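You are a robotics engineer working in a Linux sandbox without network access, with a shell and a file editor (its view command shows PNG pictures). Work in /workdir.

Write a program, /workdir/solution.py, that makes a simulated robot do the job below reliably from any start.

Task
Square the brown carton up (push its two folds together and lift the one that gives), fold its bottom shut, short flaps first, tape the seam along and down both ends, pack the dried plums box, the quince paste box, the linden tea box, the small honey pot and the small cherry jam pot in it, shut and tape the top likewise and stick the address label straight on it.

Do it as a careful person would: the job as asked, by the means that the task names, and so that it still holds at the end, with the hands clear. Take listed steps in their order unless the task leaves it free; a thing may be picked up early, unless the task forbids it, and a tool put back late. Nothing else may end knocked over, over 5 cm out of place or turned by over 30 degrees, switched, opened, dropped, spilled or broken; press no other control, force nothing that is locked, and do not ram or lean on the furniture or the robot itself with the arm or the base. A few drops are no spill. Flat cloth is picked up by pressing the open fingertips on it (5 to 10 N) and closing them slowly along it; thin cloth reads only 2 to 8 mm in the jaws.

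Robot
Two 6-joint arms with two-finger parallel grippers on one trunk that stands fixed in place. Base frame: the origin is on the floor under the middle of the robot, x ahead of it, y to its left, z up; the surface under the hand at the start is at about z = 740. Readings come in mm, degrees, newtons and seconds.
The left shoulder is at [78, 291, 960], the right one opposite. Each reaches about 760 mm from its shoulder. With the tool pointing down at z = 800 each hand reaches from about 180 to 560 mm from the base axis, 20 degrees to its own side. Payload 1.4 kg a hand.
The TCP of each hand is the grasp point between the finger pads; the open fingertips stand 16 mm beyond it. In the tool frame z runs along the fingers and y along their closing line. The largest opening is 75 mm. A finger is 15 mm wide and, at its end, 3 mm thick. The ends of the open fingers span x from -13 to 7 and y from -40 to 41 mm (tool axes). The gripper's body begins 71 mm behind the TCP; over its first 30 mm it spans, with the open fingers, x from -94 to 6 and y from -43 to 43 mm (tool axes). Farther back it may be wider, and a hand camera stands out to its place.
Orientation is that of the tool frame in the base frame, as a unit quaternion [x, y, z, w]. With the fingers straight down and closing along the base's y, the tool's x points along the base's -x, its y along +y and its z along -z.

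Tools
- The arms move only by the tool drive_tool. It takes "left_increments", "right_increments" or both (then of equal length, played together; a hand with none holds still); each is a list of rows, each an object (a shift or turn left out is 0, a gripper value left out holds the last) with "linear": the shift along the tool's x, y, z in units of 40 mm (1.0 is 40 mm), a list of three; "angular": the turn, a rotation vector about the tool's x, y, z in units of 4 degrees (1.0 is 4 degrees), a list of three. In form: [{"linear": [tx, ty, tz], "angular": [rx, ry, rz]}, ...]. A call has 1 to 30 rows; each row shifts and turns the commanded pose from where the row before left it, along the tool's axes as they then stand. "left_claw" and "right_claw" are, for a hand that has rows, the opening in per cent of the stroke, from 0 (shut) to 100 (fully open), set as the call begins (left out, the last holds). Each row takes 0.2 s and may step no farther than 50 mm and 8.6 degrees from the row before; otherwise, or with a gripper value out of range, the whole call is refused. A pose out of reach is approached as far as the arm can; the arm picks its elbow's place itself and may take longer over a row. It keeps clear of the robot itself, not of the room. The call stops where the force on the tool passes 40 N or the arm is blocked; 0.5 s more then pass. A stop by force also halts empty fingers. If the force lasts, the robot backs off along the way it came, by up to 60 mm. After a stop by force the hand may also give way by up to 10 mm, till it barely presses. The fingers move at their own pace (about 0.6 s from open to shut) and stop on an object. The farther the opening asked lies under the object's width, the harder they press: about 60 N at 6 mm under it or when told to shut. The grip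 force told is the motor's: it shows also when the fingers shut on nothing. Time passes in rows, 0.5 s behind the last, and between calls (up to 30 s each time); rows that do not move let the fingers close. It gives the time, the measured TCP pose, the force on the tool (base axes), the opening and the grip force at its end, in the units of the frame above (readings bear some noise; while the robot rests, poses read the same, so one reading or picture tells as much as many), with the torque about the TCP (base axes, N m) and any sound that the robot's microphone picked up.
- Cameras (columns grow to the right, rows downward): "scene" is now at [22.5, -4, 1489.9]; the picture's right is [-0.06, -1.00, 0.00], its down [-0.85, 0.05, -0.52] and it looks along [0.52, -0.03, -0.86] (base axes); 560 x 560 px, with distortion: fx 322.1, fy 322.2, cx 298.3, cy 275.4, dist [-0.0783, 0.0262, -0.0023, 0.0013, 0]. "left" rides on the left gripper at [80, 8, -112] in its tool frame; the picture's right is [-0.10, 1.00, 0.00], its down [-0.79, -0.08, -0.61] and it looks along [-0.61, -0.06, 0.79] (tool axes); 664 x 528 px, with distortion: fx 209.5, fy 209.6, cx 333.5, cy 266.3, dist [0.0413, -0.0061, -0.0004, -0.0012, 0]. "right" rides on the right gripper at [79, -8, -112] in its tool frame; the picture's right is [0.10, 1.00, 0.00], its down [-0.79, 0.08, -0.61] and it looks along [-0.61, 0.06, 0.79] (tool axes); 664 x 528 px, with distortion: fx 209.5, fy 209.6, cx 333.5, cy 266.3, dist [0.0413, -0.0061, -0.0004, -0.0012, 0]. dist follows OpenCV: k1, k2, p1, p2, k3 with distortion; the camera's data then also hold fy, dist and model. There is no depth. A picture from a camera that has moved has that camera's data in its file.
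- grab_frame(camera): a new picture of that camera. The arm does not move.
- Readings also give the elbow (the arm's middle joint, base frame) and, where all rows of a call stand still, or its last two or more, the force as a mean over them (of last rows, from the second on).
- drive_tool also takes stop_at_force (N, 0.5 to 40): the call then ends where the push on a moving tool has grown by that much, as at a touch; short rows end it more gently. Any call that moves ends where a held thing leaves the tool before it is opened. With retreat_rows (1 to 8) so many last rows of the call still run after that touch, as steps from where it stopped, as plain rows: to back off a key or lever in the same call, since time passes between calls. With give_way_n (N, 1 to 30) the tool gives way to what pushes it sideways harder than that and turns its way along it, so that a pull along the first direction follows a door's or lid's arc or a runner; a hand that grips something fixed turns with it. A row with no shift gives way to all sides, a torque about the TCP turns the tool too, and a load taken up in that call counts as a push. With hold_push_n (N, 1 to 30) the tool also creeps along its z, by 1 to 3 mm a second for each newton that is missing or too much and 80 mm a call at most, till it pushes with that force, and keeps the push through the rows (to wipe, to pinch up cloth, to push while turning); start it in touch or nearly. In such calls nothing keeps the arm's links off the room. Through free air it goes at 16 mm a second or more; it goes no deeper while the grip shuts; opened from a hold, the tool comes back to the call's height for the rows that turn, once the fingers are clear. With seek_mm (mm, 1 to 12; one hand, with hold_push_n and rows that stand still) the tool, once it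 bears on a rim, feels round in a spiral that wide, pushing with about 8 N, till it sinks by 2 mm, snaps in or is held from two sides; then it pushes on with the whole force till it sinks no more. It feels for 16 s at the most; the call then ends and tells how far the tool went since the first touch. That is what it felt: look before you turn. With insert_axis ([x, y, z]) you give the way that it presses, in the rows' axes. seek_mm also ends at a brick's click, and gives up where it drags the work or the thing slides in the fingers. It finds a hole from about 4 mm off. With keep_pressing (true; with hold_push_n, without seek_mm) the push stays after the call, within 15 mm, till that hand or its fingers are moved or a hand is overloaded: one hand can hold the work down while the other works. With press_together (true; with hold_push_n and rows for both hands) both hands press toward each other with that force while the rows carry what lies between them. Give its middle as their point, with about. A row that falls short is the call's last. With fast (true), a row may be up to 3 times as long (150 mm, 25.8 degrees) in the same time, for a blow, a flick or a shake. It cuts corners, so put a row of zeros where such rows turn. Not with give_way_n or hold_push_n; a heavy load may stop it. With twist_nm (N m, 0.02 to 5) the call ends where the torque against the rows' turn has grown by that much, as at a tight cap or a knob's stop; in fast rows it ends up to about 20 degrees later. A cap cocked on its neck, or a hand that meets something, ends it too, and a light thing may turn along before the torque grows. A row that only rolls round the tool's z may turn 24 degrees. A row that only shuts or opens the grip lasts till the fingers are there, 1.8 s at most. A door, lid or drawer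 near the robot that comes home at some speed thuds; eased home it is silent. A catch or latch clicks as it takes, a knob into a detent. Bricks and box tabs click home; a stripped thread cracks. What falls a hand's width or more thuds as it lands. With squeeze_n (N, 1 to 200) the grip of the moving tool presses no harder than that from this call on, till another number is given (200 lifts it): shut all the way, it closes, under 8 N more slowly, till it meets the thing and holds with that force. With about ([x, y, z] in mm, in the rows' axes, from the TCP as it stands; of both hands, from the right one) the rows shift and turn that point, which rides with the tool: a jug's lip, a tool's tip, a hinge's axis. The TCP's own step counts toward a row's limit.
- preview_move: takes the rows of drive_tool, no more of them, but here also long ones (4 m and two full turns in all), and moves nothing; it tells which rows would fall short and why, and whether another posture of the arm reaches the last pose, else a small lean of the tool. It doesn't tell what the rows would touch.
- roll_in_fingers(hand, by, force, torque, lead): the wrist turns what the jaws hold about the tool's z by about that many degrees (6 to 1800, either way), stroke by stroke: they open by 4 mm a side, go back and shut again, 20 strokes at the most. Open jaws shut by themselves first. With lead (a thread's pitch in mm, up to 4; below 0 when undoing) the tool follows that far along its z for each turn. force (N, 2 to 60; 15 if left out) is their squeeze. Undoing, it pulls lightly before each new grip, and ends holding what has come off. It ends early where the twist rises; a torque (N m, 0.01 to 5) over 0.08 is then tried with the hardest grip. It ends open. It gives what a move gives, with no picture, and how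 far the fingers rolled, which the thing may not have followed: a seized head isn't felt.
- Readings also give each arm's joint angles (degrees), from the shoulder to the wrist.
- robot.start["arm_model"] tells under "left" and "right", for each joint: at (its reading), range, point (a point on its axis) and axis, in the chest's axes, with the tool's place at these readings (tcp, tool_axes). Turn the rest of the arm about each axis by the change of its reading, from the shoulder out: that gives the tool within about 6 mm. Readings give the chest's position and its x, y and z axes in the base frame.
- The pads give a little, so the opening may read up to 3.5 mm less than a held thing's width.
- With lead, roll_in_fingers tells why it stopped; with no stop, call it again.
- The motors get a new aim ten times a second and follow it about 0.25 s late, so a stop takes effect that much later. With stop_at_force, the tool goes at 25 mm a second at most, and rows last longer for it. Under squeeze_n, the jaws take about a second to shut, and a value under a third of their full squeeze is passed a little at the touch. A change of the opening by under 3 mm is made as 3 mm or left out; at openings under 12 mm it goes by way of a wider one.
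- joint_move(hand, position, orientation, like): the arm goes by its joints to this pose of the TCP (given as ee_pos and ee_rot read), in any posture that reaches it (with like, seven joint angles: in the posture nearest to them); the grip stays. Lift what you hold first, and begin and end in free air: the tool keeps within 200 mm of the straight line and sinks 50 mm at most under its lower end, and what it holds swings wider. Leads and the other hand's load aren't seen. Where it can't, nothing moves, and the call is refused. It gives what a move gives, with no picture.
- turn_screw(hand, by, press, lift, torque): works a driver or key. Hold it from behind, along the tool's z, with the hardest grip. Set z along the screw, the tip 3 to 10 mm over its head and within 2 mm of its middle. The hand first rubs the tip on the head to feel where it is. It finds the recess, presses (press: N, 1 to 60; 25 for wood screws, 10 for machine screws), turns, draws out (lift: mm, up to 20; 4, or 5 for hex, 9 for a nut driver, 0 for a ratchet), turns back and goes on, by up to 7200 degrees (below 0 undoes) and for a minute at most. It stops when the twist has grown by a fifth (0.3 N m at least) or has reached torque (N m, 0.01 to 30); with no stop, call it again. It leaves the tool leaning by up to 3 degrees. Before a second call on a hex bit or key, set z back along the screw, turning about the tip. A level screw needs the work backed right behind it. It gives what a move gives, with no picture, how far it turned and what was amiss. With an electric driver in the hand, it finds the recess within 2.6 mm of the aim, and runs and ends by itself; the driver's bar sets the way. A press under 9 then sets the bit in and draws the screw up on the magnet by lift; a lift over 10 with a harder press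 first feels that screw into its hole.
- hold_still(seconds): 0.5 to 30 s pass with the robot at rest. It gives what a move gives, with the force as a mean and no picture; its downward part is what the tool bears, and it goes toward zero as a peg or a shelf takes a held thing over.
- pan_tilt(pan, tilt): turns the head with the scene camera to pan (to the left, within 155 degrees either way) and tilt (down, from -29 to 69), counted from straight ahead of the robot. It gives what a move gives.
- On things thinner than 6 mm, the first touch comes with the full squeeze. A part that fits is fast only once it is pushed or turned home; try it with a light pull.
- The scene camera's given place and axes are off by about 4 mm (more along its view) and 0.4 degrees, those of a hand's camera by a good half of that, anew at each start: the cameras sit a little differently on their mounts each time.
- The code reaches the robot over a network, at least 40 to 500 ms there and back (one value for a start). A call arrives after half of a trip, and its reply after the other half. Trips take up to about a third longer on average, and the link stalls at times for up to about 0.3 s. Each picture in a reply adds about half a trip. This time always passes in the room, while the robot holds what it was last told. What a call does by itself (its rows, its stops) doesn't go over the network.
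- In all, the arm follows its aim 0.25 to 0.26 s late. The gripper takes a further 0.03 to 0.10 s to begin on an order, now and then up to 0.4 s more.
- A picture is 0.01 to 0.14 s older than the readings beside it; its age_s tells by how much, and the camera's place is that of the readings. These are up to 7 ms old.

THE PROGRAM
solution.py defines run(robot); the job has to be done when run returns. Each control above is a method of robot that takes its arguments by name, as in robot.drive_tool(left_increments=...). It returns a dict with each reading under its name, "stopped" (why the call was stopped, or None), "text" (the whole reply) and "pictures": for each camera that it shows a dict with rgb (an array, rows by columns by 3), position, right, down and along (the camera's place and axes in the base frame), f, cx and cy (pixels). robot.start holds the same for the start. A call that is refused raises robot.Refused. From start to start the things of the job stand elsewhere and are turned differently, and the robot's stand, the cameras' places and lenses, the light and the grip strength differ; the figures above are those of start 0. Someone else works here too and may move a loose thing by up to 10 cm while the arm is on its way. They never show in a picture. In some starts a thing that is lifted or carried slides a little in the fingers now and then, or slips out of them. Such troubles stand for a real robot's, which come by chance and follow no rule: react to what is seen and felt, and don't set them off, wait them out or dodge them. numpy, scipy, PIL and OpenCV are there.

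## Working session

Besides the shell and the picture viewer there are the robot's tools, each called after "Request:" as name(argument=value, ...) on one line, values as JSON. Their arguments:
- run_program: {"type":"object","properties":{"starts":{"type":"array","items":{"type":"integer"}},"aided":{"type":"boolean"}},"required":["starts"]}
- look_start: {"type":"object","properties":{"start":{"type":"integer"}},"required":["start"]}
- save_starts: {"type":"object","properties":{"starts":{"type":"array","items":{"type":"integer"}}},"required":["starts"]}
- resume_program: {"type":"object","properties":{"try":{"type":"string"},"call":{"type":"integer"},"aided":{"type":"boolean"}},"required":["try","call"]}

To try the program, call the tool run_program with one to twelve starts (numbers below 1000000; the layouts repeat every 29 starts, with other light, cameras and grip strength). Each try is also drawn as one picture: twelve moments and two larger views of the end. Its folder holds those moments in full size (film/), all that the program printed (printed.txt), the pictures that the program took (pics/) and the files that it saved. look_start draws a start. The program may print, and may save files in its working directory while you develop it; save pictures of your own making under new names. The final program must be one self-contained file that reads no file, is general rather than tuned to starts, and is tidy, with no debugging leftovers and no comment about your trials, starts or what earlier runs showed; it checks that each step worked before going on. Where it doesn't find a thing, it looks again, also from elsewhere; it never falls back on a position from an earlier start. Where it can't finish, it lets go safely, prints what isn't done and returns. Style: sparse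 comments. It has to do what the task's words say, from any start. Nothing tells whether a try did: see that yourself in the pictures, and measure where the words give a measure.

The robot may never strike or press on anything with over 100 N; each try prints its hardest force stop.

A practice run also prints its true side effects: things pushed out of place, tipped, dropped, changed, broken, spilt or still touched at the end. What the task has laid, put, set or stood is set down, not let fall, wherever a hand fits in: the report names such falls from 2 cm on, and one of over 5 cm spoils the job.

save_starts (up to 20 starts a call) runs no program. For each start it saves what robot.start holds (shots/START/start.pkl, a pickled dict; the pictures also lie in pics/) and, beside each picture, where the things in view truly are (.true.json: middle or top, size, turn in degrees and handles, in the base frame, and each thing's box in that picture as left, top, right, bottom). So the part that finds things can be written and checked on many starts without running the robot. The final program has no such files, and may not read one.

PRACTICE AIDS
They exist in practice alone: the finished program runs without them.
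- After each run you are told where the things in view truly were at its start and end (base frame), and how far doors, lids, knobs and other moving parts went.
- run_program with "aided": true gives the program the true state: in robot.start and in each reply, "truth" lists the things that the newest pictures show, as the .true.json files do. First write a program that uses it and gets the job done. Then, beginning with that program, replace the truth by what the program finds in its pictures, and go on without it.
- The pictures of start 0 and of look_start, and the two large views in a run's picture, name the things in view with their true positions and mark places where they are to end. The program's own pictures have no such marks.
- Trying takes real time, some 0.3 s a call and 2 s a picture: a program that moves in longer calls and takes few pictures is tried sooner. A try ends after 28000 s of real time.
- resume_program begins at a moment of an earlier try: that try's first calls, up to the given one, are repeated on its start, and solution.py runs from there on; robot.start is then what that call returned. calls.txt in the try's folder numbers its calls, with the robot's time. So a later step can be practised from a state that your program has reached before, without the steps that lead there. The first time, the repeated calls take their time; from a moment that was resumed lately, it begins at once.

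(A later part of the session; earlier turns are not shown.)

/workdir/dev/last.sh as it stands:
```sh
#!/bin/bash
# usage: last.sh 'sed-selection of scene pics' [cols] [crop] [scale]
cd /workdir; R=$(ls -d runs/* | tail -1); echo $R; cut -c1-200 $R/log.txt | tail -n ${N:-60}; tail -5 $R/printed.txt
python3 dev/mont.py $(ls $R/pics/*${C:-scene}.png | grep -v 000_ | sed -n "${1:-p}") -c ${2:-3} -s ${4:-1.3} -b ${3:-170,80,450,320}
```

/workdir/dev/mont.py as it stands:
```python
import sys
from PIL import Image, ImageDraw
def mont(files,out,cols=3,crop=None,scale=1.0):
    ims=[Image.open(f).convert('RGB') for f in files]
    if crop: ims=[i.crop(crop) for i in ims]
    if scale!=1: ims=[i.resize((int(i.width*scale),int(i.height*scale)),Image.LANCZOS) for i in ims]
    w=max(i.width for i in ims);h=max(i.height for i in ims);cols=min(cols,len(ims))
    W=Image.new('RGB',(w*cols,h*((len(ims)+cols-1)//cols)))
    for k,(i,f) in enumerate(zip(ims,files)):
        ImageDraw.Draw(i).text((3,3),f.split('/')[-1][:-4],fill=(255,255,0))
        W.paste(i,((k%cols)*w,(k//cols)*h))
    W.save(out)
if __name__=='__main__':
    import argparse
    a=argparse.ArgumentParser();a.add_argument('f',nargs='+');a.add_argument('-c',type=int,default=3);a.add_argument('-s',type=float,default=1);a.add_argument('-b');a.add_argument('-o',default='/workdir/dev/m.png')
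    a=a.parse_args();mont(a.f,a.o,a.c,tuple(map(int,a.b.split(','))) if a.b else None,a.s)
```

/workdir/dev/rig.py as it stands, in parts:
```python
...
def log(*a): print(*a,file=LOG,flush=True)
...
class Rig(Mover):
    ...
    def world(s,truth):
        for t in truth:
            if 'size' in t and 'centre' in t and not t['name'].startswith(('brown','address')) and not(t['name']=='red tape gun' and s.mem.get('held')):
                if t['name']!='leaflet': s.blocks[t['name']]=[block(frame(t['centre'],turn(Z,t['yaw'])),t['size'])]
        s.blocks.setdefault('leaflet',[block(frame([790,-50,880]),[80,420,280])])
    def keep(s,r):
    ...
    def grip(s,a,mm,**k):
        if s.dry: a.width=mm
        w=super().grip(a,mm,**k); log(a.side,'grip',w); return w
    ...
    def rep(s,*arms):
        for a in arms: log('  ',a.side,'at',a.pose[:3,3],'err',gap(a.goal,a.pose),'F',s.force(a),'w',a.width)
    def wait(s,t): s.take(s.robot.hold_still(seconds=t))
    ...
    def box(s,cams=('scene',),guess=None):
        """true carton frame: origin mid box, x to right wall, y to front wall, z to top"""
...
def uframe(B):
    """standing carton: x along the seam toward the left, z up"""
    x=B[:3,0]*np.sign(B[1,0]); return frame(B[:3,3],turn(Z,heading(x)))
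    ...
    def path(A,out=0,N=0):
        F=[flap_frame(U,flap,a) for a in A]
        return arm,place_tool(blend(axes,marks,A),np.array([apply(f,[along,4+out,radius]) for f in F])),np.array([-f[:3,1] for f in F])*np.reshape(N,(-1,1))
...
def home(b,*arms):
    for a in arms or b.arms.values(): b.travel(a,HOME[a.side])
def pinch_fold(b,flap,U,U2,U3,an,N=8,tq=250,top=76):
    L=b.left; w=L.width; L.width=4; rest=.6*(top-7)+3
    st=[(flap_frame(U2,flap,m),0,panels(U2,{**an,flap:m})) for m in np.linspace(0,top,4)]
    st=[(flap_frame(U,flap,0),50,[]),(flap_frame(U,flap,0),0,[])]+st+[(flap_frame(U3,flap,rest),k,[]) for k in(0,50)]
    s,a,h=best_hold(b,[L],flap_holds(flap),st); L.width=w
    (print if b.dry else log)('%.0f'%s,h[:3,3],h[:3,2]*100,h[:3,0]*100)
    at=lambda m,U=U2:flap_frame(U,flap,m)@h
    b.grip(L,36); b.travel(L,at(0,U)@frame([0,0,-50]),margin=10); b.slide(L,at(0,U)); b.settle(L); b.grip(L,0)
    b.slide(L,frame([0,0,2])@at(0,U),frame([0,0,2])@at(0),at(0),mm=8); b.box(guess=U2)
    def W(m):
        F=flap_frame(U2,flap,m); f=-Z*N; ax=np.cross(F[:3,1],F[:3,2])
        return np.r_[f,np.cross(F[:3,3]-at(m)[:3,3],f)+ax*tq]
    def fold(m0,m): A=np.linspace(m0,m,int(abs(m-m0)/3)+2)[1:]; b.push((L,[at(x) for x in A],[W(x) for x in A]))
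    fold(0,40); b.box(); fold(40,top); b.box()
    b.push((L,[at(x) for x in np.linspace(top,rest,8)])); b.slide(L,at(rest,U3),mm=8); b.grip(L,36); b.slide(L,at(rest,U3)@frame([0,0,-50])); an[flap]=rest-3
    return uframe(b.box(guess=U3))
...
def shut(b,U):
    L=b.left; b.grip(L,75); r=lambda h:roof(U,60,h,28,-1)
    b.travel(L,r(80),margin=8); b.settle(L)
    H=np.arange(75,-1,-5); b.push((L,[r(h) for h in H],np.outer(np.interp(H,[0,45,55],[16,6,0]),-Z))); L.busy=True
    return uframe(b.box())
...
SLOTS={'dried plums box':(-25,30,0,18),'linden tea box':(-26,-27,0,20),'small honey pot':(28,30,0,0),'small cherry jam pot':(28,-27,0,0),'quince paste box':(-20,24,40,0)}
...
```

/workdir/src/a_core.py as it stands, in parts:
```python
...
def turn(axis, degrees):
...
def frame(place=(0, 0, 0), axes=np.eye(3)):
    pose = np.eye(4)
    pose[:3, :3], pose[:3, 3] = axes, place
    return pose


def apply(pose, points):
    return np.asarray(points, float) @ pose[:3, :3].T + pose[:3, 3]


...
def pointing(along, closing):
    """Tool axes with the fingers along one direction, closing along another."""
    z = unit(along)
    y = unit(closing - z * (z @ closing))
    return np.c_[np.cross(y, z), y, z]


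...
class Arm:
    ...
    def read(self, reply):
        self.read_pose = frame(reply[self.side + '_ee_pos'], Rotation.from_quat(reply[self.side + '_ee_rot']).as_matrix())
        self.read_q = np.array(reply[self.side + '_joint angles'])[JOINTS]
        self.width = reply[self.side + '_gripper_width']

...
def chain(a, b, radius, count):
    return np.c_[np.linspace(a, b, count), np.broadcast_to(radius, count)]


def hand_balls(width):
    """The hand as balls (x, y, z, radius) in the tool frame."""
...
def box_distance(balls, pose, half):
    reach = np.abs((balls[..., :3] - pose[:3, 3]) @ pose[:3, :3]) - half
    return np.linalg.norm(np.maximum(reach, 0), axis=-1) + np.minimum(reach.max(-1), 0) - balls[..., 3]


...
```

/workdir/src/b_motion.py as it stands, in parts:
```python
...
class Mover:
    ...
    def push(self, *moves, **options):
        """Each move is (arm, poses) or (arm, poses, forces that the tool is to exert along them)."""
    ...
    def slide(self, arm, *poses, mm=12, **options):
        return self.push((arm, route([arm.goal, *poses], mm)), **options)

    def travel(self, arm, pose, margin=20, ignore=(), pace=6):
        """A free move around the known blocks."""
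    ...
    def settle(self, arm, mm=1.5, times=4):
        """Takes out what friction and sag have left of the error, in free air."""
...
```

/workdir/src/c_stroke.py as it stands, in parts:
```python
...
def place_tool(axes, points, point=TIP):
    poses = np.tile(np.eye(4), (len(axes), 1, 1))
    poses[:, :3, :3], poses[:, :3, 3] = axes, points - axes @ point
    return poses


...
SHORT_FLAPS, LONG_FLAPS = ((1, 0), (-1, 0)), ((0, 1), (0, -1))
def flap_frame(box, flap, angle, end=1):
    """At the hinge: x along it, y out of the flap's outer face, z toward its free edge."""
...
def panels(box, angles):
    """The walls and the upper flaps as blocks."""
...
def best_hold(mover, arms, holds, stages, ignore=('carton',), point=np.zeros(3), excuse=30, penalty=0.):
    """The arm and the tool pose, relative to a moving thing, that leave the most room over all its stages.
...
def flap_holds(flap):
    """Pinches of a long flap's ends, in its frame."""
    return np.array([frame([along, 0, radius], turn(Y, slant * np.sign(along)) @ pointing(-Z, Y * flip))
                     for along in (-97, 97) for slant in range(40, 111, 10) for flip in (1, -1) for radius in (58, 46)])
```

```bash
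cd /workdir; grep -n "^def roof" -A 19 dev/rig.py | cut -c1-330; cat dev/steps.py | cut -c1-260; cat runs/034_start12/solution.py runs/035_start12/solution.py | cut -c1-260
```

```text
151:def roof(U,along,h,lean=30,flip=1):
152-    return U@tip(frame([along,0,HALF[2]+2+h],turn(Y,lean)@pointing(-Z,Y*flip)),TIP)
153-def seam(d):
154-    """roller axis (s,h) and inward normal at distance d along the tape's way; d=0 at the first edge's start of rounding"""
155-    a,t,r=HALF[0]+1.8,HALF[2]+1.8,12; q=r*np.pi/2
156-    if d<0: ang,p=0,(-a,t+d)
157-    elif d<q: ang,p=d/r,(-a,t)
158-    elif d<q+2*a: ang,p=np.pi/2,(d-q-a,t)
159-    elif d<2*q+2*a: ang,p=(d-2*a)/r,(a,t)
160-    else: ang,p=np.pi,(a,t-(d-2*q-2*a))
161-    n=np.array([np.cos(ang),0,-np.sin(ang)]); return np.array([p[0],0,p[1]])-r*n,n
162-def roll(b,U,D,th,N,out=0,pull=0,**k):
163-    R=b.right; hold=b.mem['hold']; D,th,N,out=np.broadcast_arrays(np.atleast_1d(D),th,N,out); Ts,Ws=[],[]
164-    for d,t,f,o in zip(D,th,N,out):
165-        p,n=seam(d); p=p-o*n; T=gunat(U,p[0],p[2],t)@hold; F=U[:3,:3]@(n*f+np.cross(n,Y)*pull)
166-        Ts.append(T); Ws.append(np.r_[F,np.cross(apply(U,p)-T[:3,3],F)])
167-    return b.follow(R,Ts,np.array(Ws),apply(inverse(hold),ROLLER),[U[:3,:3]@seam(d)[1] if f>0 else None for d,f in zip(D,N)],**k)
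168-def gunlog(b,U):
169-    R=b.right; G=R.pose@inverse(b.mem['hold']); t=b.truth.get('red tape gun')
170-    log('   roller',apply(inverse(U),apply(G,ROLLER)),'true-est',U[:3,:3].T@(t['centre']-apply(G,[66.7,17.7,0])) if t else None,'F',-U[:3,:3].T@(b.reply['right_ft_force']+Z*R.weight),'bias',R.bias,[n for n in b.truth if 'tape' in n and 'gun' not in n])
from rig0 import *
def tip(T,t=(0,0,15)): return T@frame(-np.array(t,float))
def kframe(b):
    t={x['name']:x for x in b.robot.start['truth']}['brown carton']
    return frame([*t['centre'][:2],740],turn(Z,t['yaw']+90))
def box(b,cams=('scene',)):
    """true carton frame: origin mid box, x to right wall, y to front wall, z to top"""
    T={}
    if getattr(b,'dry',0) and 'B' in b.mem: b.a=b.mem['a']; return b.mem['B']
    if getattr(b,'dry',0) and 'K' in b.mem: b.a=60; return b.mem['K']@frame([0,0,75],np.c_[-Y,-Z,X])
    for c in cams: b.look(c); T.update(b.truth)
    a=next(t['now'] for n,t in T.items() if n.endswith(('left wall','right wall'))) if any(n.endswith(('left wall','right wall')) for n in T) else 90
    c,s=np.cos(np.radians(a)),np.sin(np.radians(a)); k=146.5+3.5*c
    mid={'front':np.array([0,73.25]),'back':np.array([k*c,73.25-k*s]),'left':np.array([-108.25+k*c/2,73.25-k*s/2]),'right':np.array([108.25+k*c/2,73.25-k*s/2])}
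    P_,Q=[],[]
    for n,t in T.items():
        w=n.split()
        if n=='brown carton': P_.append([0,73.25,0]); Q.append(t['centre'])
        elif n=='brown carton inside': P_.append([0,-3,-45]); Q.append(t['top'])
        elif n.endswith('wall'): P_.append([*mid[w[2]],0]); Q.append(t['centre'])
        elif n.endswith('flap'): P_.append([*mid[w[2]],(51 if w[2] in('front','back') else 47)*(1 if w[3]=='top' else -1)]); Q.append(t['pivot'])
    P_,Q=np.array(P_),np.array(Q); R,res=Rotation.align_vectors(Q-Q.mean(0),P_-P_.mean(0)); R=R.as_matrix()
    B=frame(Q.mean(0)-R@P_.mean(0),R)
    log(b.n,'  BOX a=%.1f'%a,B[:3,3],'x',(B[:3,0]*100).round(),'z',(B[:3,2]*100).round(),'res %.1f'%(res/len(Q)**.5),' '.join('%s_%s=%.0f'%(n.split()[2][:2],n.split()[3][0],t['now']) for n,t in sorted(T.items()) if 'flap' in n and abs(t['now'])>1.5))
    b.a=b.mem['a']=a; b.mem['B']=B; return B
def kfrom(B): return frame([*apply(B,[0,73.25,0])[:2],740],turn(Z,heading(B[:3,0])+90))
def drag(b,h,K,K2,N=6):
    at=lambda K,z=0:tip(K@frame([0,-50,10+z],turn(Y,-20)@DOWN))
    b.jgo(h,at(K,100)); b.go(h,at(K,8),at(K),mm=12)
    k=h[0].upper(); P_=lambda p,F:b.push(**{k:p,'F'+k:F})
    P_([at(K)]*3,np.outer([.4,.7,1],-Z*N))
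    d=unit(K2[:3,3]-K[:3,3]); P_(line(at(K),at(K2),6),-Z*N+d*N*.4); P_([at(K2)]*2,-Z*N*.5); P_(line(at(K2),at(K2,100),15),0)
def sqL(K,a,out=0,z=0): return K@tip(frame([0,113+out,z-2+np.interp(a,[60,115],[0,2])],turn(X,-np.interp(a,[0,60,120],[30,30,58]))@DOWN))
def sqR(K,a,out=0,z=0):
    t=np.radians(a); R=turn(X,np.interp(a,[8,30,90],[6,6,-18]))@turn(Y,-np.interp(a,[10,70],[0,20]))@DOWN
    return K@tip(frame([0,-110-150*np.cos(t)-out,150*np.sin(t)+6+z],R),(0,6,15-np.interp(a,[2,60],[12,10])))
def sqF(K,a):
    t=np.radians(a); d=np.array([0,220+150*np.cos(t),-150*np.sin(t)]); F=np.interp(a,[8,17,30,45,60,90],[22,15,8.5,5.5,4.2,3.2])
    return K[:3,:3]@(unit(d)*F-Z*np.interp(a,[20,60,90],[0,1.2,6]))
def sqgo(b,K,A,D=-Z*4):
    F=np.array([sqF(K,a) for a in A])
    b.push([sqL(K,a) for a in A],[sqR(K,a) for a in A],D-F*[1,1,0],F)
def square(b,K):
    up=frame([0,0,90]); D=-Z*4; t=np.linspace(0,1,6)[1:]; y=K[:3,1]
    b.grip('left',0); b.grip('right',0)
    b.jgo('left',up@sqL(K,2,6)); b.jgo('right',up@sqR(K,2,12))
    b.go('left',sqL(K,2,6,15),sqL(K,2,6,2)); b.go('right',sqR(K,2,12,15),sqR(K,2,12,2))
    b.push(L=[sqL(K,2,6)]*3,FL=np.outer([.4,.7,1],D))
    b.push([sqL(K,2,6-6*s) for s in t],[sqR(K,2,12-12*s) for s in t],D,0)
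    F=np.outer(np.linspace(0,22,11)[1:],y)
    b.push([sqL(K,2)]*10,[sqR(K,2)]*10,D-F,F)
    sqgo(b,K,np.arange(3,10.1,1)); box(b)
    sqgo(b,K,np.arange(11,30.1,1.5)); box(b)
    sqgo(b,K,np.arange(32,60.1,2)); box(b)
ROLLER=np.array([206,-33,0.])
def gframe(b):
    t={x['name']:x for x in b.robot.start['truth']}['red tape gun']
    return frame(t['centre'],turn(Z,t['yaw']))@frame([-66.7,-17.7,0])
GRIP=frame([12,0,-3],turn(Y,-35)@DOWN)
def pickgun(b,G,GRIP=GRIP):
    T=G@GRIP; a=b.right
    b.jgo('right',frame([0,0,110])@T); b.go('right',T@frame([0,0,-50]),T,mm=12,rest=4); b.grip('right',0)
    a.weight=4.2; a.middle=apply(inverse(GRIP),[100,10,0])
    b.go('right',frame([0,0,20])@T,mm=4); b.go('right',frame([0,0,200])@T,rest=5)
def gunpose(p,th,out=-90,GRIP=GRIP):
    z=level(out); return frame(p,np.c_[-Z,np.cross(z,-Z),z]@turn(Z,-th))@frame(-ROLLER)@GRIP
BACK=frame([25,0,-3],turn(Y,-20)@DOWN@turn(Z,180))
def park(b,G2,GRIP=GRIP):
    a=b.right; T=G2@GRIP
    b.go('right',frame([0,0,100])@T,mm=12); b.go('right',frame([0,0,10])@T,frame([0,0,-3])@T,mm=6); a.weight=0; b.push(R=[T]*3)
    b.grip('right',100); b.go('right',frame([0,0,170])@T); b.mem['G']=G2
def vR(K,a,w=36,back=0):
    t=np.radians(a); lean=np.interp(a,[50,100,175],[40,35,4]); l=np.radians(lean)
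    d2=w*np.sin(l)/np.sin(t); d1=w*np.cos(l)+d2*np.cos(t)      # along right wall, along top
    c=np.array([0,-108-148*np.cos(t),148*np.sin(t)+4]); inner=c+[0,d1,0]
    return K@frame(inner,turn(X,lean)@turn(Y,-15)@DOWN)@frame([0,-w/2,-15-back])
def oR(K,a,d=128,out=0):
    t=np.radians(a); u=np.array([0,-np.cos(t),np.sin(t)]); n=np.array([0,-np.sin(t),-np.cos(t)])
    R=turn(X,np.interp(a,[90,110,150,175],[18,35,25,10]))@turn(Y,-20)@DOWN
    return K@tip(frame(np.array([0,-110,2])+u*d+n*(2+out),R)), K[:3,:3]@u, K[:3,:3]@n
def mframe(B):
    y=B[:3,0]*np.sign(B[1,0]); return frame(B[:3,3],turn(Z,heading(y)-90))
def palm(M,h,g,out=0,beta=50):
    s=SIGN[h]; d=turn(Y,-g)@-Z; z=np.cos(np.radians(beta))*d-s*np.sin(np.radians(beta))*Y
    x=-s*np.cos(np.radians(beta))*Y-np.sin(np.radians(beta))*d
    return M@tip(frame([0,s*(110+out),0],np.c_[x,np.cross(z,x),z]),(6,0,15))
def flip(b,M,M2,g0=60,g1=-30,N=6,top=905):
    for h in SIDES:
        b.free(h); b.grip(h,85); b.jgo(h,frame([0,0,70])@palm(M,h,g0,50)); b.go(h,palm(M,h,g0,50),palm(M,h,g0,10))
    def mv(Ms,gs,outs,Ns,**k):
        n=max(np.size(gs),np.size(outs),np.size(Ns),len(Ms)); Ms=Ms*(n//len(Ms)); gs,outs,Ns=[np.broadcast_to(v,n) for v in(gs,outs,Ns)]
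        F=np.array([m[:3,1]*f for m,f in zip(Ms,Ns)])
        b.push(*[[palm(m,h,g,o) for m,g,o in zip(Ms,gs,outs)] for h in SIDES],-F,F,**k)
    mv([M],g0,np.linspace(10,0,5),0); mv([M],g0,0,np.linspace(0,N,6)); box(b)
    U=frame([0,0,top-M[2,3]])@M; U2=frame([0,0,top-M2[2,3]])@M2
    mv(line(M,U,10),g0,0,N); box(b)
    mv([nudge(U,gap(U,U2)*t) for t in np.linspace(0,1,24)],np.linspace(g0,g1,24),0,N); box(b)
    mv(line(U2,M2,6),g1,0,N); box(b); mv([M2],g1,0,np.linspace(N,0,4)); mv([M2],g1,np.linspace(0,60,8),0)
import sys; sys.path.insert(0,'/workdir/dev')
from rig import *
def pinch(M,bend,yaw=20,back=0,y=-20,d=26):
    H=M@frame([-50.5,y,76],turn(Y,bend))
    return H@frame([-d,0,0],pointing(level(yaw),-Z))@frame([0,0,-back])
def run(robot):
    b=Rig(robot); L,R=b.left,b.right
    M=mframe(b.box()); T=pinch(M,22); T[:3,3]=pinch(M,0)[:3,3]+[0,0,10]
    b.travel(L,P(330,330,1000,10,20))
    b.grip(R,74); b.travel(R,T@frame([0,0,-75])); b.slide(R,T); b.settle(R)
    b.box()
    b.push((R,line(T,pinch(M,22),4)),right_claw=0); b.rep(R); b.box()
    M2=frame([385,-100,866],turn(Z,10)@turn(Y,90))
    ts=np.linspace(0,1,17)[1:]
    def at(t):
        m=nudge(M,gap(M,M2)*t); th=np.radians(90*t); m[2,3]=740+126*np.sin(th)+77*np.cos(th)+12*np.sin(np.pi*t)+45*t; return m
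    b.push((R,[pinch(at(t),22-36*t) for t in ts]),rest=0)
    for i in range(7):
        B=b.box(); b.wait(.5); log('   tcp in box',apply(inverse(B),R.pose[:3,3]),(inverse(B)@R.pose)[:3,2]*100,R.width,b.reply['right_finger_force'])
    b.look('right')
import sys; sys.path.insert(0,'/workdir/dev')
from rig import *
def run(robot):
    b=Rig(robot); L,R=b.left,b.right
    B=b.box(); H=inverse(B)@R.goal
    B1=frame([-92,10,0])@swing(B[:3,3],Z,12)@B
    b.slide(R,frame([0,0,12])@B@H,frame([0,0,12])@B1@H,frame([0,0,-3])@B1@H,mm=8); B=b.box(guess=B1); H=inverse(B)@R.goal
    edge=apply(B,[0,76.5,126]); hinge=np.array([0,-76.5,-50.5]); rest=np.degrees(np.arccos(-B[2,2])); log(rest)
    ax=-B[:3,0]
    b.push((R,[swing(edge,ax,rest*t)@B@swing(hinge,X,(rest-4)*t)@H for t in np.linspace(0,1,12)[1:]])); b.rep(R); b.box(guess=swing(edge,ax,rest)@B)
    b.grip(R,30); b.box()
    b.slide(R,R.goal@frame([0,0,-65])); b.box(); b.travel(R,P(330,-350,1020,10,30)); b.box(); b.wait(.5)
```

View /workdir/start0/pics/000_scene.png

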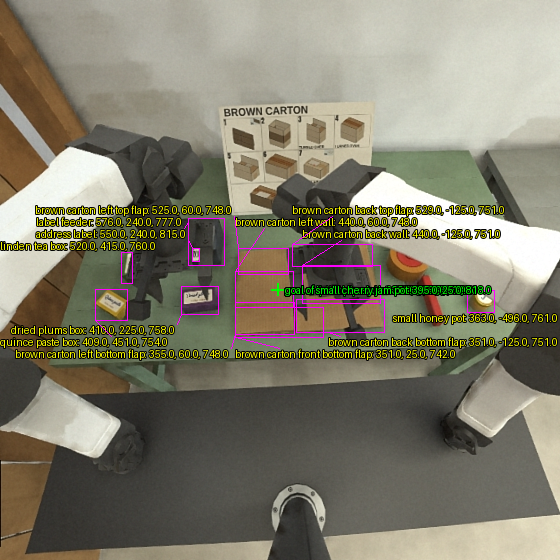

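```bash
cd /workdir; sed -n 131,150p dev/rig.py | cut -c1-330; tail -30 runs/068_start12/log.txt | cut -c1-260; python3 - <<'E'
import json
for t in json.load(open('/workdir/shots/0/pics/000_scene.true.json'))['things']:
    if 'flap' not in t['name']: print({k:v for k,v in t.items() if k!='box'})
E
```

```text
    b.slide(L,frame([0,0,2])@at(0,U),frame([0,0,2])@at(0),at(0),mm=8); b.box(guess=U2)
    def W(m):
        F=flap_frame(U2,flap,m); f=-Z*N; ax=np.cross(F[:3,1],F[:3,2])
        return np.r_[f,np.cross(F[:3,3]-at(m)[:3,3],f)+ax*tq]
    def fold(m0,m): A=np.linspace(m0,m,int(abs(m-m0)/3)+2)[1:]; b.push((L,[at(x) for x in A],[W(x) for x in A]))
    fold(0,40); b.box(); fold(40,top); b.box()
    b.push((L,[at(x) for x in np.linspace(top,rest,8)])); b.slide(L,at(rest,U3),mm=8); b.grip(L,36); b.slide(L,at(rest,U3)@frame([0,0,-50])); an[flap]=rest-3
    return uframe(b.box(guess=U3))
ROLLER=np.array([206,-33,0.])
GRIP=frame([12,0,-3],turn(Y,-35)@DOWN)
BACK=frame([25,0,-3],turn(Y,-20)@DOWN@turn(Z,180))
GUN=np.vstack([chain([-72,0,0],[40,0,0],17,5),*[[[100+28*np.cos(t),26+28*np.sin(t),0,30]] for t in np.arange(0,6.2,.9)],*[chain([150,-15,z],[200,-25,z],19,3) for z in(-12,12)]])
def pickgun(b,G,hold,a=None):
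    a=a or b.right; T=G@hold; b.grip(a,60); b.travel(a,T@frame([0,0,-60])); b.slide(a,T,mm=8); b.settle(a); b.grip(a,0)
    b.blocks.pop('red tape gun',None); b.mem['held']=1; b.mem['hold']=hold
    a.weight=4.5; a.middle=apply(inverse(hold),[76,14,5]); a.load=np.c_[apply(inverse(hold),GUN[:,:3]),GUN[:,3]]
    b.slide(a,frame([0,0,20])@T,mm=4); b.slide(a,frame([0,0,120])@T)
def gunat(U,s,h,th):
    """roller axis at s along the seam, h over the carton's middle; travels toward +x"""
    return U@frame([s,0,h],np.c_[-Z,-X,Y]@turn(Z,-th))@frame(-ROLLER)
#16 t=922 BOX a=89.5 [365.9   2.2 792.1] x [  -8. -100.   -0.] z [  0.  -0. 100.] res 0.7 lb=90
   in ('plums', array([-43.8, -32.9, -27.1]), 0) ('tea', array([-37.6,  29.8, -25.1]), 0) ('honey', array([ 32.9, -25.9, -20.1]), 80)
right grip 74.8
small cherry jam pot [52. 52. 43.] 20 (lean 16 to -20, x to 160)
right grip 51.3
w 51.3 16.7
   right at [343.2  27.3 801.2] err [-0.1 -0.6 -0.9 -0.2 -0.  -0.1] F [-0.3  0.2 -0.3] w 51.3
   held [ 22.6  29.7 -13.1]
right grip 60.3
#19 t=978 BOX a=89.5 [366.2   2.2 792.1] x [  -8. -100.   -0.] z [  0.  -0. 100.] res 0.6 lb=90
   in ('plums', array([-44.8, -33.6, -27.1]), 0) ('tea', array([-53.7,  30.9, -25.1]), 0) ('honey', array([ 27.6, -36.1, -20.1]), 82) ('cherry', array([ 19.3,  33.4, -25.1]), 5)
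left grip 74.5
quince paste box [75. 48. 28.] 21 (lean 8 to -6, x to 174)
left grip 46.4
w 46.4 13.3
   left at [387.  -16.  827.4] err [ 0.6 -0.6  0.3 -0.2 -0.1  0.1] F [-0.7 -0.1  1.6] w 46.4
   held [-15.3 -25.1  22.9]
left grip 56.3
#22 t=1034 BOX a=89.5 [366.2   2.2 792.1] x [  -8. -100.   -0.] z [  0.  -0. 100.] res 0.6 lb=90
   in ('plums', array([-44.7, -33.5, -27.1]), 0) ('paste', array([-18.2, -26.4,  11.9]), 11) ('tea', array([-53.8,  31. , -25.1]), 0) ('honey', array([ 27.6, -34.8, -20.1]), 81) ('cherry', array([ 19.2,  33.8, -25.1]), 5)
PACKED 126
left grip 0.0
right grip 0.0
left (1, 0) [22.  20.  20.6 15.7 14.3  9.6] (lean 60 to -98, x to 98) (lean 48 to -110, x to 77) (lean 48 to -110, x to 77) (lean 48 to -110, x to 55) (lean 36 to -116, x to 59) (lean 36 to -116, x to 77)
right (-1, 0) [22.  20.5 22.  19.  14.4  9.7] (lean 36 to 64, x to -171) (lean 36 to 64, x to -171) (lean 36 to 64, x to -156) (lean 36 to 64, x to -139) (lean 36 to 64, x to -121) (lean 36 to 64, x to -103)
#23 t=1054 BOX a=89.5 [366.3   2.1 792.3] x [  -8. -100.    0.] z [  0.   0. 100.] res 0.7 lb=90 rb=90
#24 t=1071 BOX a=89.5 [366.3   2.2 792.2] x [  -8. -100.   -0.] z [ -0.  -0. 100.] res 0.6 fb=90 lb=90 lt=122 rt=109
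   left at [385.4  72.  823.2] err [ 9.6 -8.7  8.6 -2.4 -2.3 -0.2] F [ 0.1  4.7 -6.5] w 0.0
   right at [365.6 -62.6 835.9] err [ 8.4  3.8  4.7  1.  -2.3 -0.1] F [ 0.1 -1.2 -7.9] w 0.0
#25 t=1088 BOX a=89.5 [366.2   2.2 792.1] x [  -8. -100.   -0.] z [  0.  -0. 100.] res 0.6 lb=90 lt=71 rt=63
{'name': 'dried plums box', 'centre': [410.0, 225.0, 758.0], 'size': [85.0, 52.0, 36.0], 'yaw': -85.0, 'tilt': 0, 'foot_top_z': [740.0, 776.0]}
{'name': 'brown carton inside', 'top': [395.0, 25.0, 818.0], 'size': [208.0, 138.0], 'yaw': -90.0}
{'name': 'quince paste box', 'centre': [409.0, 451.0, 754.0], 'size': [75.0, 48.0, 28.0], 'yaw': -122.0, 'tilt': 0, 'foot_top_z': [740.0, 768.0]}
{'name': 'linden tea box', 'centre': [520.0, 415.0, 760.0], 'size': [75.0, 50.0, 40.0], 'yaw': 4.0, 'tilt': 0, 'foot_top_z': [740.0, 780.0]}
{'name': 'small honey pot', 'centre': [363.0, -496.0, 761.0], 'size': [52.0, 52.0, 43.0], 'yaw': 132.0, 'tilt': 0, 'foot_top_z': [740.0, 783.0]}
{'name': 'small cherry jam pot', 'centre': [503.0, -535.0, 761.0], 'size': [52.0, 52.0, 43.0], 'yaw': -78.0, 'tilt': 0, 'foot_top_z': [740.0, 783.0]}
{'name': 'address label', 'centre': [550.0, 240.0, 815.0], 'size': [76.0, 114.0, 0.0], 'yaw': -90.0, 'tilt': 0, 'foot_top_z': [814.0, 816.0]}
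{'name': 'brown carton back wall', 'centre': [440.0, -125.0, 751.0], 'moves': 'turns', 'axis': [-1.0, 0.0, 0.0], 'pivot': [440.0, -235.0, 749.0], 'now': 178.0, 'shut_open': [90.0, 0.0]}
{'name': 'brown carton left wall', 'centre': [440.0, 60.0, 748.0], 'moves': 'turns', 'axis': [-1.0, 0.0, 0.0], 'pivot': [440.0, -15.0, 749.0], 'now': 2.0, 'shut_open': [90.0, 0.0]}
{'name': 'label feeder', 'centre': [576.0, 240.0, 777.0], 'size': [120.0, 118.0, 75.0], 'yaw': -90.0, 'tilt': 0, 'foot_top_z': [740.0, 815.0]}
```

```bash
cd /workdir
cat > dev/s1.py <<'E'
from tsearch import *
L=b.left; L.width=4
an={f:70 for f in SHORT_FLAPS}; an.update({f:0 for f in LONG_FLAPS})
for z in (792.3,866):
  print('z',z)
  for flap in((0,-1),(0,1)):
    for x,y in((365,0),(400,-50),(430,-100),(465,-110),(380,-120),(430,0)):
        o=[]
        for h in(70,85,100,115,130,145):
            U=frame([x,y,z],turn(Z,h))
            st=[(flap_frame(U,flap,m),0,panels(U,{**an,flap:m})) for m in np.linspace(0,76,4)]+[(flap_frame(U,flap,0),50,[]),(flap_frame(U,flap,44),50,[])]
            s,a,hd=best_hold(b,[L],flap_holds(flap),st); o.append('%4.0f'%max(s,-99))
        print(flap,(x,y),*o)
E
cd dev; python3 s1.py
```

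```text
z 792.3
(0, -1) (365, 0)  -99  -99  -99  -99  -99  -47
(0, -1) (400, -50)  -99  -99  -99  -99   -8  -13
(0, -1) (430, -100)  -99  -99  -99  -99    3   -5
(0, -1) (465, -110)  -99  -99    1    3    3    8
(0, -1) (380, -120)  -99  -99  -99  -15  -27  -33
(0, -1) (430, 0)  -99  -99  -99  -99  -99   -5
(0, 1) (365, 0)  -99  -99    3   -4   -8  -99
(0, 1) (400, -50)  -99  -99    8    5   -5  -99
(0, 1) (430, -100)  -99    1   15    8    3   -5
(0, 1) (465, -110)  -99    2   15    8    5    3
(0, 1) (380, -120)  -99  -99    8    3   -7  -99
(0, 1) (430, 0)  -99  -99  -99    8    3   -5
z 866
(0, -1) (365, 0)  -99  -99  -99  -99   -8    7
(0, -1) (400, -50)  -99  -99  -99  -99    3    8
(0, -1) (430, -100)  -99  -99   10    8    8   11
(0, -1) (465, -110)  -99  -99   15    9    9   15
(0, -1) (380, -120)  -99   13    8    7    8    7
(0, -1) (430, 0)  -99  -99  -99  -99    3    7
(0, 1) (365, 0)  -99  -99  -99    8    3  -99
(0, 1) (400, -50)  -99  -99   11    8    7    3
(0, 1) (430, -100)  -99    2   15   15    8    7
(0, 1) (465, -110)  -99    2   16   15   13    8
(0, 1) (380, -120)  -99    9   15    8    7   -4
(0, 1) (430, 0)  -99  -99    3   13    8    3
```

```bash
cd /workdir; cat dev/psearch.py | cut -c1-250; cat > dev/s2.py <<'E'
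from tsearch import *
U0=frame([0,0,0]); an={f:0 for f in SHORT_FLAPS+LONG_FLAPS}; PAN=panels(U0,an)
def clear(bl,blocks): return np.min([box_distance(bl,*p).min(-1) for p in blocks],0)
# hand only: for tip (x,y,z), best attitude
for w,z in((60,-10),):
  hb=hand_balls(w); hb=np.vstack([hb,chain([-44,0,-166],[-44,0,-240],42,3)])
  A=[(l,s,f,yw) for l in range(-35,46,5) for s in range(0,26,4) for f in(0,180) for yw in(-15,0,15)]
  R=np.array([turn(X,s)@turn(Z,f+yw)@turn(Y,-l)@DOWN for l,s,f,yw in A])
  for y in(20,28,34):
    for x in(0,15,30,45,60,72):
        T=place_tool(R,np.array([x,y,z])); bl=np.concatenate([hb[:,:3]@T[:,:3,:3].transpose(0,2,1)+T[:,None,:3,3],np.broadcast_to(hb[:,3:],(len(T),len(hb),1))],-1)
        c=clear(bl,PAN); far=np.linalg.norm(hb[:,:3]-[0,0,15],axis=1)>60
        low=(bl[:,far,2]-bl[:,far,3]).min(1)+2
        c=np.minimum(c,low)
        o=[]
        for f in(0,180):
            m=np.array([a[2]==f for a in A]); k=np.where(m,c,-99).argmax(); o.append('%s %.0f'%(A[k],c[k]))
        print(y,x,*o,sep='   ')
E
cd dev; python3 s2.py
```

```text
from tsearch import *
U=frame([0,0,792.3]); P_=panels(U,{f:0 for f in SHORT_FLAPS+LONG_FLAPS})
hb=hand_balls(60)
for tipz in(772,782,790):
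  for y in(0,33):
    o=''
    for x in(0,10,20,30,40,50,60):
        best=(-99,)
        for lam in range(-5,31,2):
            for sg in range(0,19,2):
                T=frame([x,y,tipz],turn(X,sg)@turn(Y,-lam)@DOWN@turn(Z,180))@frame(-TIP)
                bl=np.c_[apply(T,hb[:,:3]),hb[:,3]]; d=np.min([box_distance(bl,*p) for p in P_],0)
                best=max(best,(d.min().round(1),lam,sg))
        o+=' x=%d:%.0f(%d,%d)'%(x,*best)
    print(tipz,y,o)
for a in(b.left,):
    for r in(400,450,500,550,600,650,700):
        ok=[p for p in range(-30,85,2) if a.joints(P(60+r,300,765,0,p))[1]>2]; print(r,ok[:1],ok[-1:],end='; ')
20   0   (-5, 8, 0, 0) 7   (-5, 8, 180, 0) 7
20   15   (5, 4, 0, 0) 6   (-10, 4, 180, 15) 10
20   30   (15, 0, 0, 0) 0   (-15, 0, 180, 15) 3
20   45   (20, 0, 0, 0) 0   (-15, 4, 180, 15) 3
20   60   (30, 4, 0, 0) 2   (-20, 0, 180, 15) 4
20   72   (40, 8, 0, 0) 8   (-5, 4, 180, 15) -0
28   0   (-5, 12, 0, 0) 7   (-5, 12, 180, 0) 7
28   15   (5, 12, 0, 0) 6   (-10, 8, 180, 15) 8
28   30   (15, 8, 0, 0) 0   (-10, 8, 180, 15) 2
28   45   (20, 8, 0, 0) 0   (-15, 4, 180, 15) 3
28   60   (30, 8, 0, 0) 2   (-20, 0, 180, 15) 2
28   72   (40, 16, 0, 0) 8   (-5, 4, 180, 15) -0
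34   0   (-5, 20, 0, 0) 7   (-5, 20, 180, 0) 7
34   15   (5, 16, 0, 0) 6   (-10, 16, 180, 0) 4
34   30   (15, 12, 0, 0) 0   (-10, 8, 180, 15) 2
34   45   (20, 12, 0, 0) 0   (-15, 8, 180, 15) 3
34   60   (30, 16, 0, 0) 2   (-20, 4, 180, 15) 1
34   72   (40, 20, 0, 0) 8   (-5, 8, 180, 15) -1
```

```bash
cd /workdir; cat >> dev/rig.py <<'E'
def carry(b,U,U2,an):
    best=None
    for a in b.arms.values(): a.width,a.w0=20,a.width
    for flap in LONG_FLAPS:
        holds=np.array([frame([al,0,52],turn(Y,sl)@pointing(-Z,Y*f)) for al in(-50,0,50) for sl in range(-45,46,15) for f in(1,-1)])
        st=[(flap_frame(u,flap,an[flap]),k,panels(u,an)) for u in(U,U2) for k in(0,45)]
        r=best_hold(b,[b.left,b.right],holds,st,excuse=60,penalty=np.abs(holds[:,0,3])*.02)
        if best is None or r[0]>best[0]: best=(*r,flap)
    for a in b.arms.values(): a.width=a.w0
    s,a,h,flap=best; (print if b.dry else log)('carry %.0f'%s,a.side,flap,h[:3,3],h[:3,2]*100)
    at=lambda U:flap_frame(U,flap,an[flap])@h
    b.grip(a,36); b.travel(a,at(U)@frame([0,0,-45]),margin=10); b.slide(a,at(U)); b.settle(a); b.grip(a,0)
    b.slide(a,frame([0,0,2])@at(U),frame([0,0,2])@at(U2),at(U2),mm=8); b.rep(a); b.grip(a,36); b.slide(a,at(U2)@frame([0,0,-45])); home(b,a)
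    return uframe(b.box(guess=U2))
E
cat > solution.py <<'E'
import sys; sys.path.insert(0,'/workdir/dev')
from rig import *
def run(robot):
    b=Rig(robot); L,R=b.left,b.right
    for n in SLOTS: b.blocks.pop(n,None)
    U=uframe(b.box())
    an={f:68 for f in SHORT_FLAPS}; an.update({f:0 for f in LONG_FLAPS})
    at=lambda x,y,h:frame([x,y,U[2,3]],turn(Z,h))
    U=carry(b,U,at(440,-100,102),an); b.wait(.5); log('CARRIED',b.n)
    U=pinch_fold(b,(0,1),U,at(440,-100,102),at(465,-110,135),an)
    b.wait(.5)
E
python3 dev/dry.py 68 729
```

```text
carry 21 left (0, 1) [ 0.  0. 52.] [-50.    0.  -86.6]
8 [97.  0. 46.] [-94.    0.  -34.2] [ 34.2   0.  -94. ]
dry ok
```

Request:
resume_program(try="068_start12", call=729, aided=true)

```text
start 12: the program ran to its end; ended at 1161 s after 50 calls; force stops 0; side effects: none; picture: runs/069_start12/film.png
truly, at the start (base frame, mm): brown carton middle [440.0, 25.0, 742.0], turned -90.0 degrees; dried plums box middle [327.0, 244.0, 758.0], turned 77.0 degrees; brown carton inside top [395.0, 25.0, 818.0], turned -90.0 degrees; quince paste box middle [357.0, 420.0, 754.0], turned -6.0 degrees; linden tea box middle [530.0, 435.0, 760.0], turned -176.0 degrees; small honey pot middle [483.0, -488.0, 761.0], turned 83.0 degrees; small cherry jam pot middle [563.0, -473.0, 761.0], turned 130.0 degrees; address label middle [550.0, 240.0, 815.0], turned -90.0 degrees; red tape gun middle [456.0, -341.0, 769.0], turned 2.0 degrees; brown carton left bottom flap middle [355.0, 60.0, 748.0], turned to 0.0 degrees (shut 90.0, open 0.0); brown carton front bottom flap middle [351.0, 25.0, 742.0], turned to 0.0 degrees (shut 90.0, open 0.0); brown carton left wall middle [440.0, 60.0, 748.0], turned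 to 2.0 degrees (shut 90.0, open 0.0); brown carton right bottom flap middle [355.0, -160.0, 744.0], turned to -0.0 degrees (shut 90.0, open 0.0); brown carton left top flap middle [525.0, 60.0, 748.0], turned to 0.0 degrees (shut 90.0, open 0.0); brown carton back bottom flap middle [351.0, -125.0, 751.0], turned to 0.0 degrees (shut 90.0, open 0.0); label feeder middle [576.0, 240.0, 777.0], turned -90.0 degrees
truly, at the end (base frame, mm): brown carton middle [557.0, -92.0, 792.0], turned -60.0 degrees; dried plums box middle [559.0, -150.0, 765.0], turned 120.0 degrees; quince paste box middle [545.0, -132.0, 803.0], turned -58.0 degrees; linden tea box middle [517.0, -180.0, 767.0], turned 120.0 degrees; small honey pot middle [522.0, -86.0, 771.0], turned -139.0 degrees; small cherry jam pot middle [482.0, -119.0, 767.0], turned -98.0 degrees; address label middle [556.0, 243.0, 815.0], turned -90.0 degrees; brown carton left top flap middle [452.0, -65.0, 852.0], turned to 70.9 degrees (shut 90.0, open 0.0); brown carton left wall middle [434.0, -34.0, 792.0], turned to 90.4 degrees (shut 90.0, open 0.0); brown carton back top flap middle [425.0, -168.0, 881.0], turned to 1.3 degrees (shut 90.0, open 0.0); brown carton back wall middle [424.0, -169.0, 793.0], turned to 89.6 degrees (shut 90.0, open 0.0); brown carton front top flap middle [558.0, -92.0, 881.0], turned to -0.7 degrees (shut 90.0, open 0.0); brown carton right top flap middle [530.0, -197.0, 856.0], turned to 63.2 degrees (shut 90.0, open 0.0); brown carton right wall middle [547.0, -227.0, 792.0], turned to 90.4 degrees (shut 90.0, open 0.0); label feeder middle [576.0, 240.0, 777.0], turned -90.0 degrees; red tape gun middle [345.0, -502.0, 769.0], turned -100.0 degrees
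truly, parts that move: brown carton left bottom flap turns from 90 (shut) to 0 (open) degrees: 0 at the start, 0 to 89.9 on the way, 89.7 at the end; brown carton front bottom flap turns from 90 (shut) to 0 (open) degrees: 0 at the start, 0 to 90.1 on the way, 90 at the end; brown carton left wall turns from 90 (shut) to 0 (open) degrees: 2 at the start, 2 to 90.4 on the way, 90.4 at the end; brown carton right bottom flap turns from 90 (shut) to 0 (open) degrees: -0 at the start, -0 to 89.9 on the way, 89.7 at the end; brown carton left top flap turns from 90 (shut) to 0 (open) degrees: 0 at the start, -6.6 to 121.6 on the way, 70.9 at the end; brown carton back bottom flap turns from 90 (shut) to 0 (open) degrees: 0 at the start, 0 to 90.2 on the way, 89.9 at the end; brown carton right top flap turns from 90 (shut) to 0 (open) degrees: -0 at the start, -1.4 to 108.6 on the way, 63.2 at the end; brown carton back top flap turns from 90 (shut) to 0 (open) degrees: 1 at the start, 0.1 to 7.6 on the way, 1.3 at the end
```

```bash
cd /workdir; dev/last.sh 'p' 3 200,80,440,300 1.5; grep -n "hold_still" runs/069*/calls.txt | tail -3
```

```text
runs/069_start12
resumed /workdir/runs/068_start12/state.pkl
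#0 t=1090 BOX a=89.5 [366.2   2.2 792.1] x [  -8. -100.   -0.] z [  0.  -0. 100.] res 0.6 lb=90 lt=71 rt=63
carry 21 left (0, 1) [ 0.  0. 52.] [-50.    0.  -86.6]
left grip 36.0
left grip 2.6
   left at [ 357.2 -116.6  896.5] err [-8.  -0.6  1.8 -0.6  1.3 -0.5] F [ 0.7 -0.7 -1.7] w 2.6
left grip 35.7
#1 t=1122 BOX a=89.5 [429.2 -98.6 792.2] x [ 20. -98.  -0.] z [  0.  -0. 100.] res 0.7 bb=90 lb=90 lt=71 rt=63
CARRIED 13
8 [97.  0. 46.] [-94.    0.  -34.2] [ 34.2   0.  -94. ]
left grip 35.7
left grip 2.6
#2 t=1137 BOX a=89.5 [ 434.  -102.8  792.5] x [ 20. -98.  -0.] z [  0.  -0. 100.] res 0.6 bb=90 lb=90 lt=71 rt=63
#3 t=1142 BOX a=90.4 [ 474.8 -107.8  812.6] x [ 26. -97.  -0.] z [29.  8. 95.] res 0.6 bb=90 bt=7 lb=90 lt=71 rt=64
#4 t=1147 BOX a=90.4 [ 497.5 -102.2  826.1] x [ 26. -97.   0.] z [55. 15. 82.] res 0.7 bb=90 bt=8 lb=90 lt=72 rt=65
left grip 36.5
#5 t=1159 BOX a=90.4 [ 490.7 -130.9  792.3] x [ 51. -86.  -0.] z [  0.   0. 100.] res 0.5 bb=90 lb=90 lt=71 rt=63
729:729 1090.0 s hold_still
753:753 1123.4 s hold_still
779:779 1161.1 s hold_still
```

View /workdir/dev/m.png

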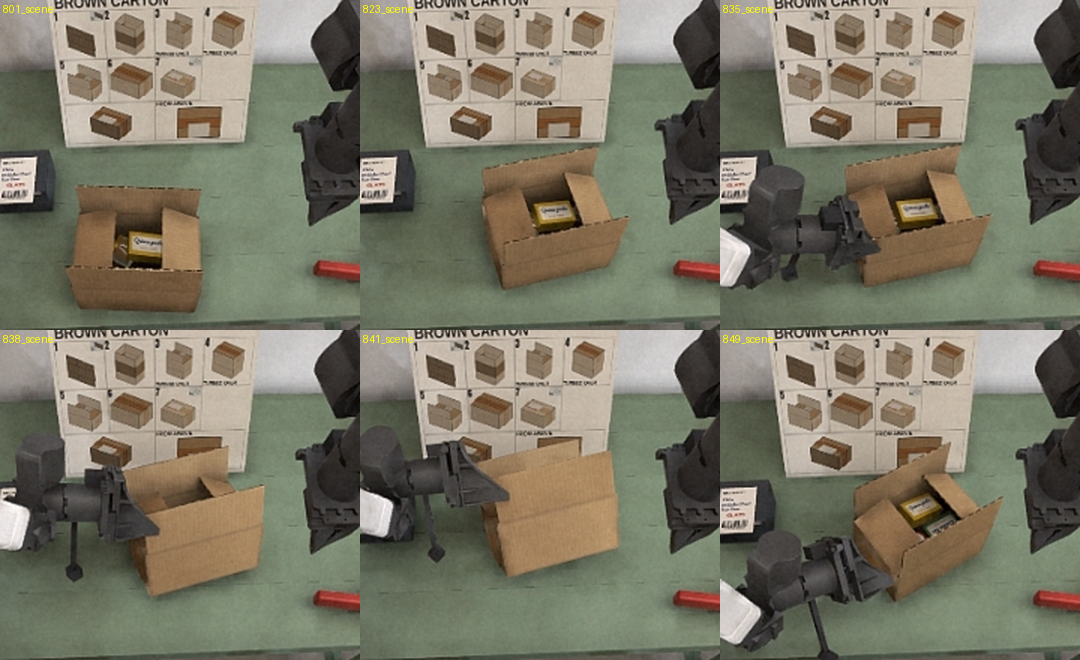

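```bash
cd /workdir
cat >> dev/rig.py <<'E'
def bar_hold(b,U,flap,an):
    R=b.right; w=R.width; R.width=0
    holds=np.array([frame([62,-16*flap[1],47],turn(Z,yw)@turn(X,s)@turn(Y,52.5)@turn(Z,180)@DOWN@turn(Z,0) if 0 else turn(Z,yw)@turn(X,s)@turn(Y,-52.5)@DOWN@turn(Z,180))@frame([8,0,-14]) for s in range(-40,41,5) for yw in(-10,0,10)])
    bl=[p for i,p in enumerate(panels(U,{**an,flap:30})) if i>3 or i%2==0]
    s,_,H=best_hold(b,[R],holds,[(U,0,bl),(U@frame([0,0,45]),0,bl),(U@frame([-25,0,100]),0,[])],excuse=0); R.width=w
    return s,H
E
cat > dev/s1.py <<'E'
from tsearch import *
an={f:90 for f in SHORT_FLAPS}; an.update({f:0 for f in LONG_FLAPS})
for z in (792.3,866):
  print('z',z)
  for flap in((0,1),(0,-1)):
    for x,y in((365,0),(400,-50),(430,-100),(465,-110),(380,-120)):
        o=[]
        for h in(70,85,100,115,130,145):
            s,H=bar_hold(b,frame([x,y,z],turn(Z,h)),flap,an); o.append('%4.0f'%max(s,-99))
        print(flap,(x,y),*o)
print(H[:3,:3],apply(H,[[-94,0,-52],[85,0,-118]]))
E
cd dev; python3 s1.py
```

```text
z 792.3
(0, 1) (365, 0)  -99    1    2   15   12  -16
(0, 1) (400, -50)   -6    2   15   15    3  -21
(0, 1) (430, -100)    2    4   15   10  -16  -21
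(0, 1) (465, -110)    2    9   15    4  -21  -99
(0, 1) (380, -120)    2    6   15   12   -2  -21
(0, -1) (365, 0)  -99   -6    2   15   15   -5
(0, -1) (400, -50)  -99    2   15   15    6  -25
(0, -1) (430, -100)   -1    2   15   15   -5  -25
(0, -1) (465, -110)    2    7   15    9  -23  -99
(0, -1) (380, -120)   -2    3   15   15    2  -25
z 866
(0, 1) (365, 0)  -99    1    2   15    3  -21
(0, 1) (400, -50)   -6    2   15    8  -16  -21
(0, 1) (430, -100)    2    5   15    3  -21  -99
(0, 1) (465, -110)    2    9   12   -5  -21  -99
(0, 1) (380, -120)    2    6   15    5  -21  -99
(0, -1) (365, 0)  -99   -6    3   15    4  -23
(0, -1) (400, -50)  -99    2   15   14  -11  -25
(0, -1) (430, -100)   -1    3   15    2  -25  -99
(0, -1) (465, -110)    2    7   15    1  -25  -99
(0, -1) (380, -120)   -1    3   15    7  -23  -99Traceback (most recent call last):
  File "/workdir/dev/s1.py", line 11, in <module>
    print(H[:3,:3],apply(H,[[-94,0,-52],[85,0,-118]]))
          ~^^^^^^^
TypeError: 'NoneType' object is not subscriptable
```

```bash
cd /workdir; python3 - <<'E'
s=open('dev/rig.py').read()
s=s.replace("def pinch_fold(b,flap,U,U2,U3,an,N=8,tq=250,top=76):","def pinch_fold(b,flap,U,U2,U3,an,N=8,tq=250,top=76,hold=False):")
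s=s.replace("""    fold(0,40); b.box(); fold(40,top); b.box()
""","""    if hold:
        R=b.right; V=uframe(b.mem['B']); s,H=bar_hold(b,V,flap,an); (print if b.dry else log)('bar %.0f'%s); bar=lambda x,z:V@frame([x,0,z])@H
        b.grip(R,0); b.travel(R,bar(-25,100),margin=8); b.slide(R,bar(0,45)); b.settle(R); Hs=np.arange(40,-1,-4)
        b.push((R,[bar(0,z) for z in Hs],np.outer(np.interp(Hs,[0,35],[5,0]),-Z))); b.box(); b.rep(R)
    fold(0,36); b.box()
    if hold: b.slide(R,bar(0,45),bar(-25,100)); home(b,R); b.box()
    fold(36,top); b.box()
""")
s=s.replace("turn(Z,yw)@turn(X,s)@turn(Y,52.5)@turn(Z,180)@DOWN@turn(Z,0) if 0 else ","")
open('dev/rig.py','w').write(s)
E
cat > solution.py <<'E'
import sys; sys.path.insert(0,'/workdir/dev')
from rig import *
def run(robot):
    b=Rig(robot); L,R=b.left,b.right
    U=uframe(b.box())
    an={f:68 for f in SHORT_FLAPS}; an.update({f:0 for f in LONG_FLAPS})
    at=lambda x,y,h:frame([x,y,U[2,3]],turn(Z,h))
    U=pinch_fold(b,(0,1),U,at(440,-100,102),at(472,-112,142),an,hold=True)
    b.wait(.5); log('ONE',b.n); an.update({f:86 for f in SHORT_FLAPS})
    U=pinch_fold(b,(0,-1),U,at(468,-110,140),at(468,-110,141),an)
    b.wait(.5); log('TWO',b.n)
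    U=shut(b,U); b.wait(.5)
E
python3 dev/dry.py 69 753
```

```text
8 [97.  0. 46.] [-94.    0.  -34.2] [ 34.2   0.  -94. ]
bar 0
6 [-97.   0.  58.] [ 94.    0.  -34.2] [-34.2   0.  -94. ]
dry ok
```

```bash
cd /workdir; python3 - <<'E'
s=open('dev/rig.py').read()
s=s.replace("        s.blocks.setdefault('leaflet'","        if s.mem.get('packed'): [s.blocks.pop(n,None) for n in SLOTS]\n        s.blocks.setdefault('leaflet'")
open('dev/rig.py','w').write(s)
E
sed -i 's/    U=uframe(b.box())/    b.mem["packed"]=1; b.world([]); U=uframe(b.box())/' solution.py; python3 dev/dry.py 69 753
```

```text
8 [97.  0. 46.] [-94.    0.  -34.2] [ 34.2   0.  -94. ]
bar 15
6 [-97.   0.  58.] [ 94.    0.  -34.2] [-34.2   0.  -94. ]
dry ok
```

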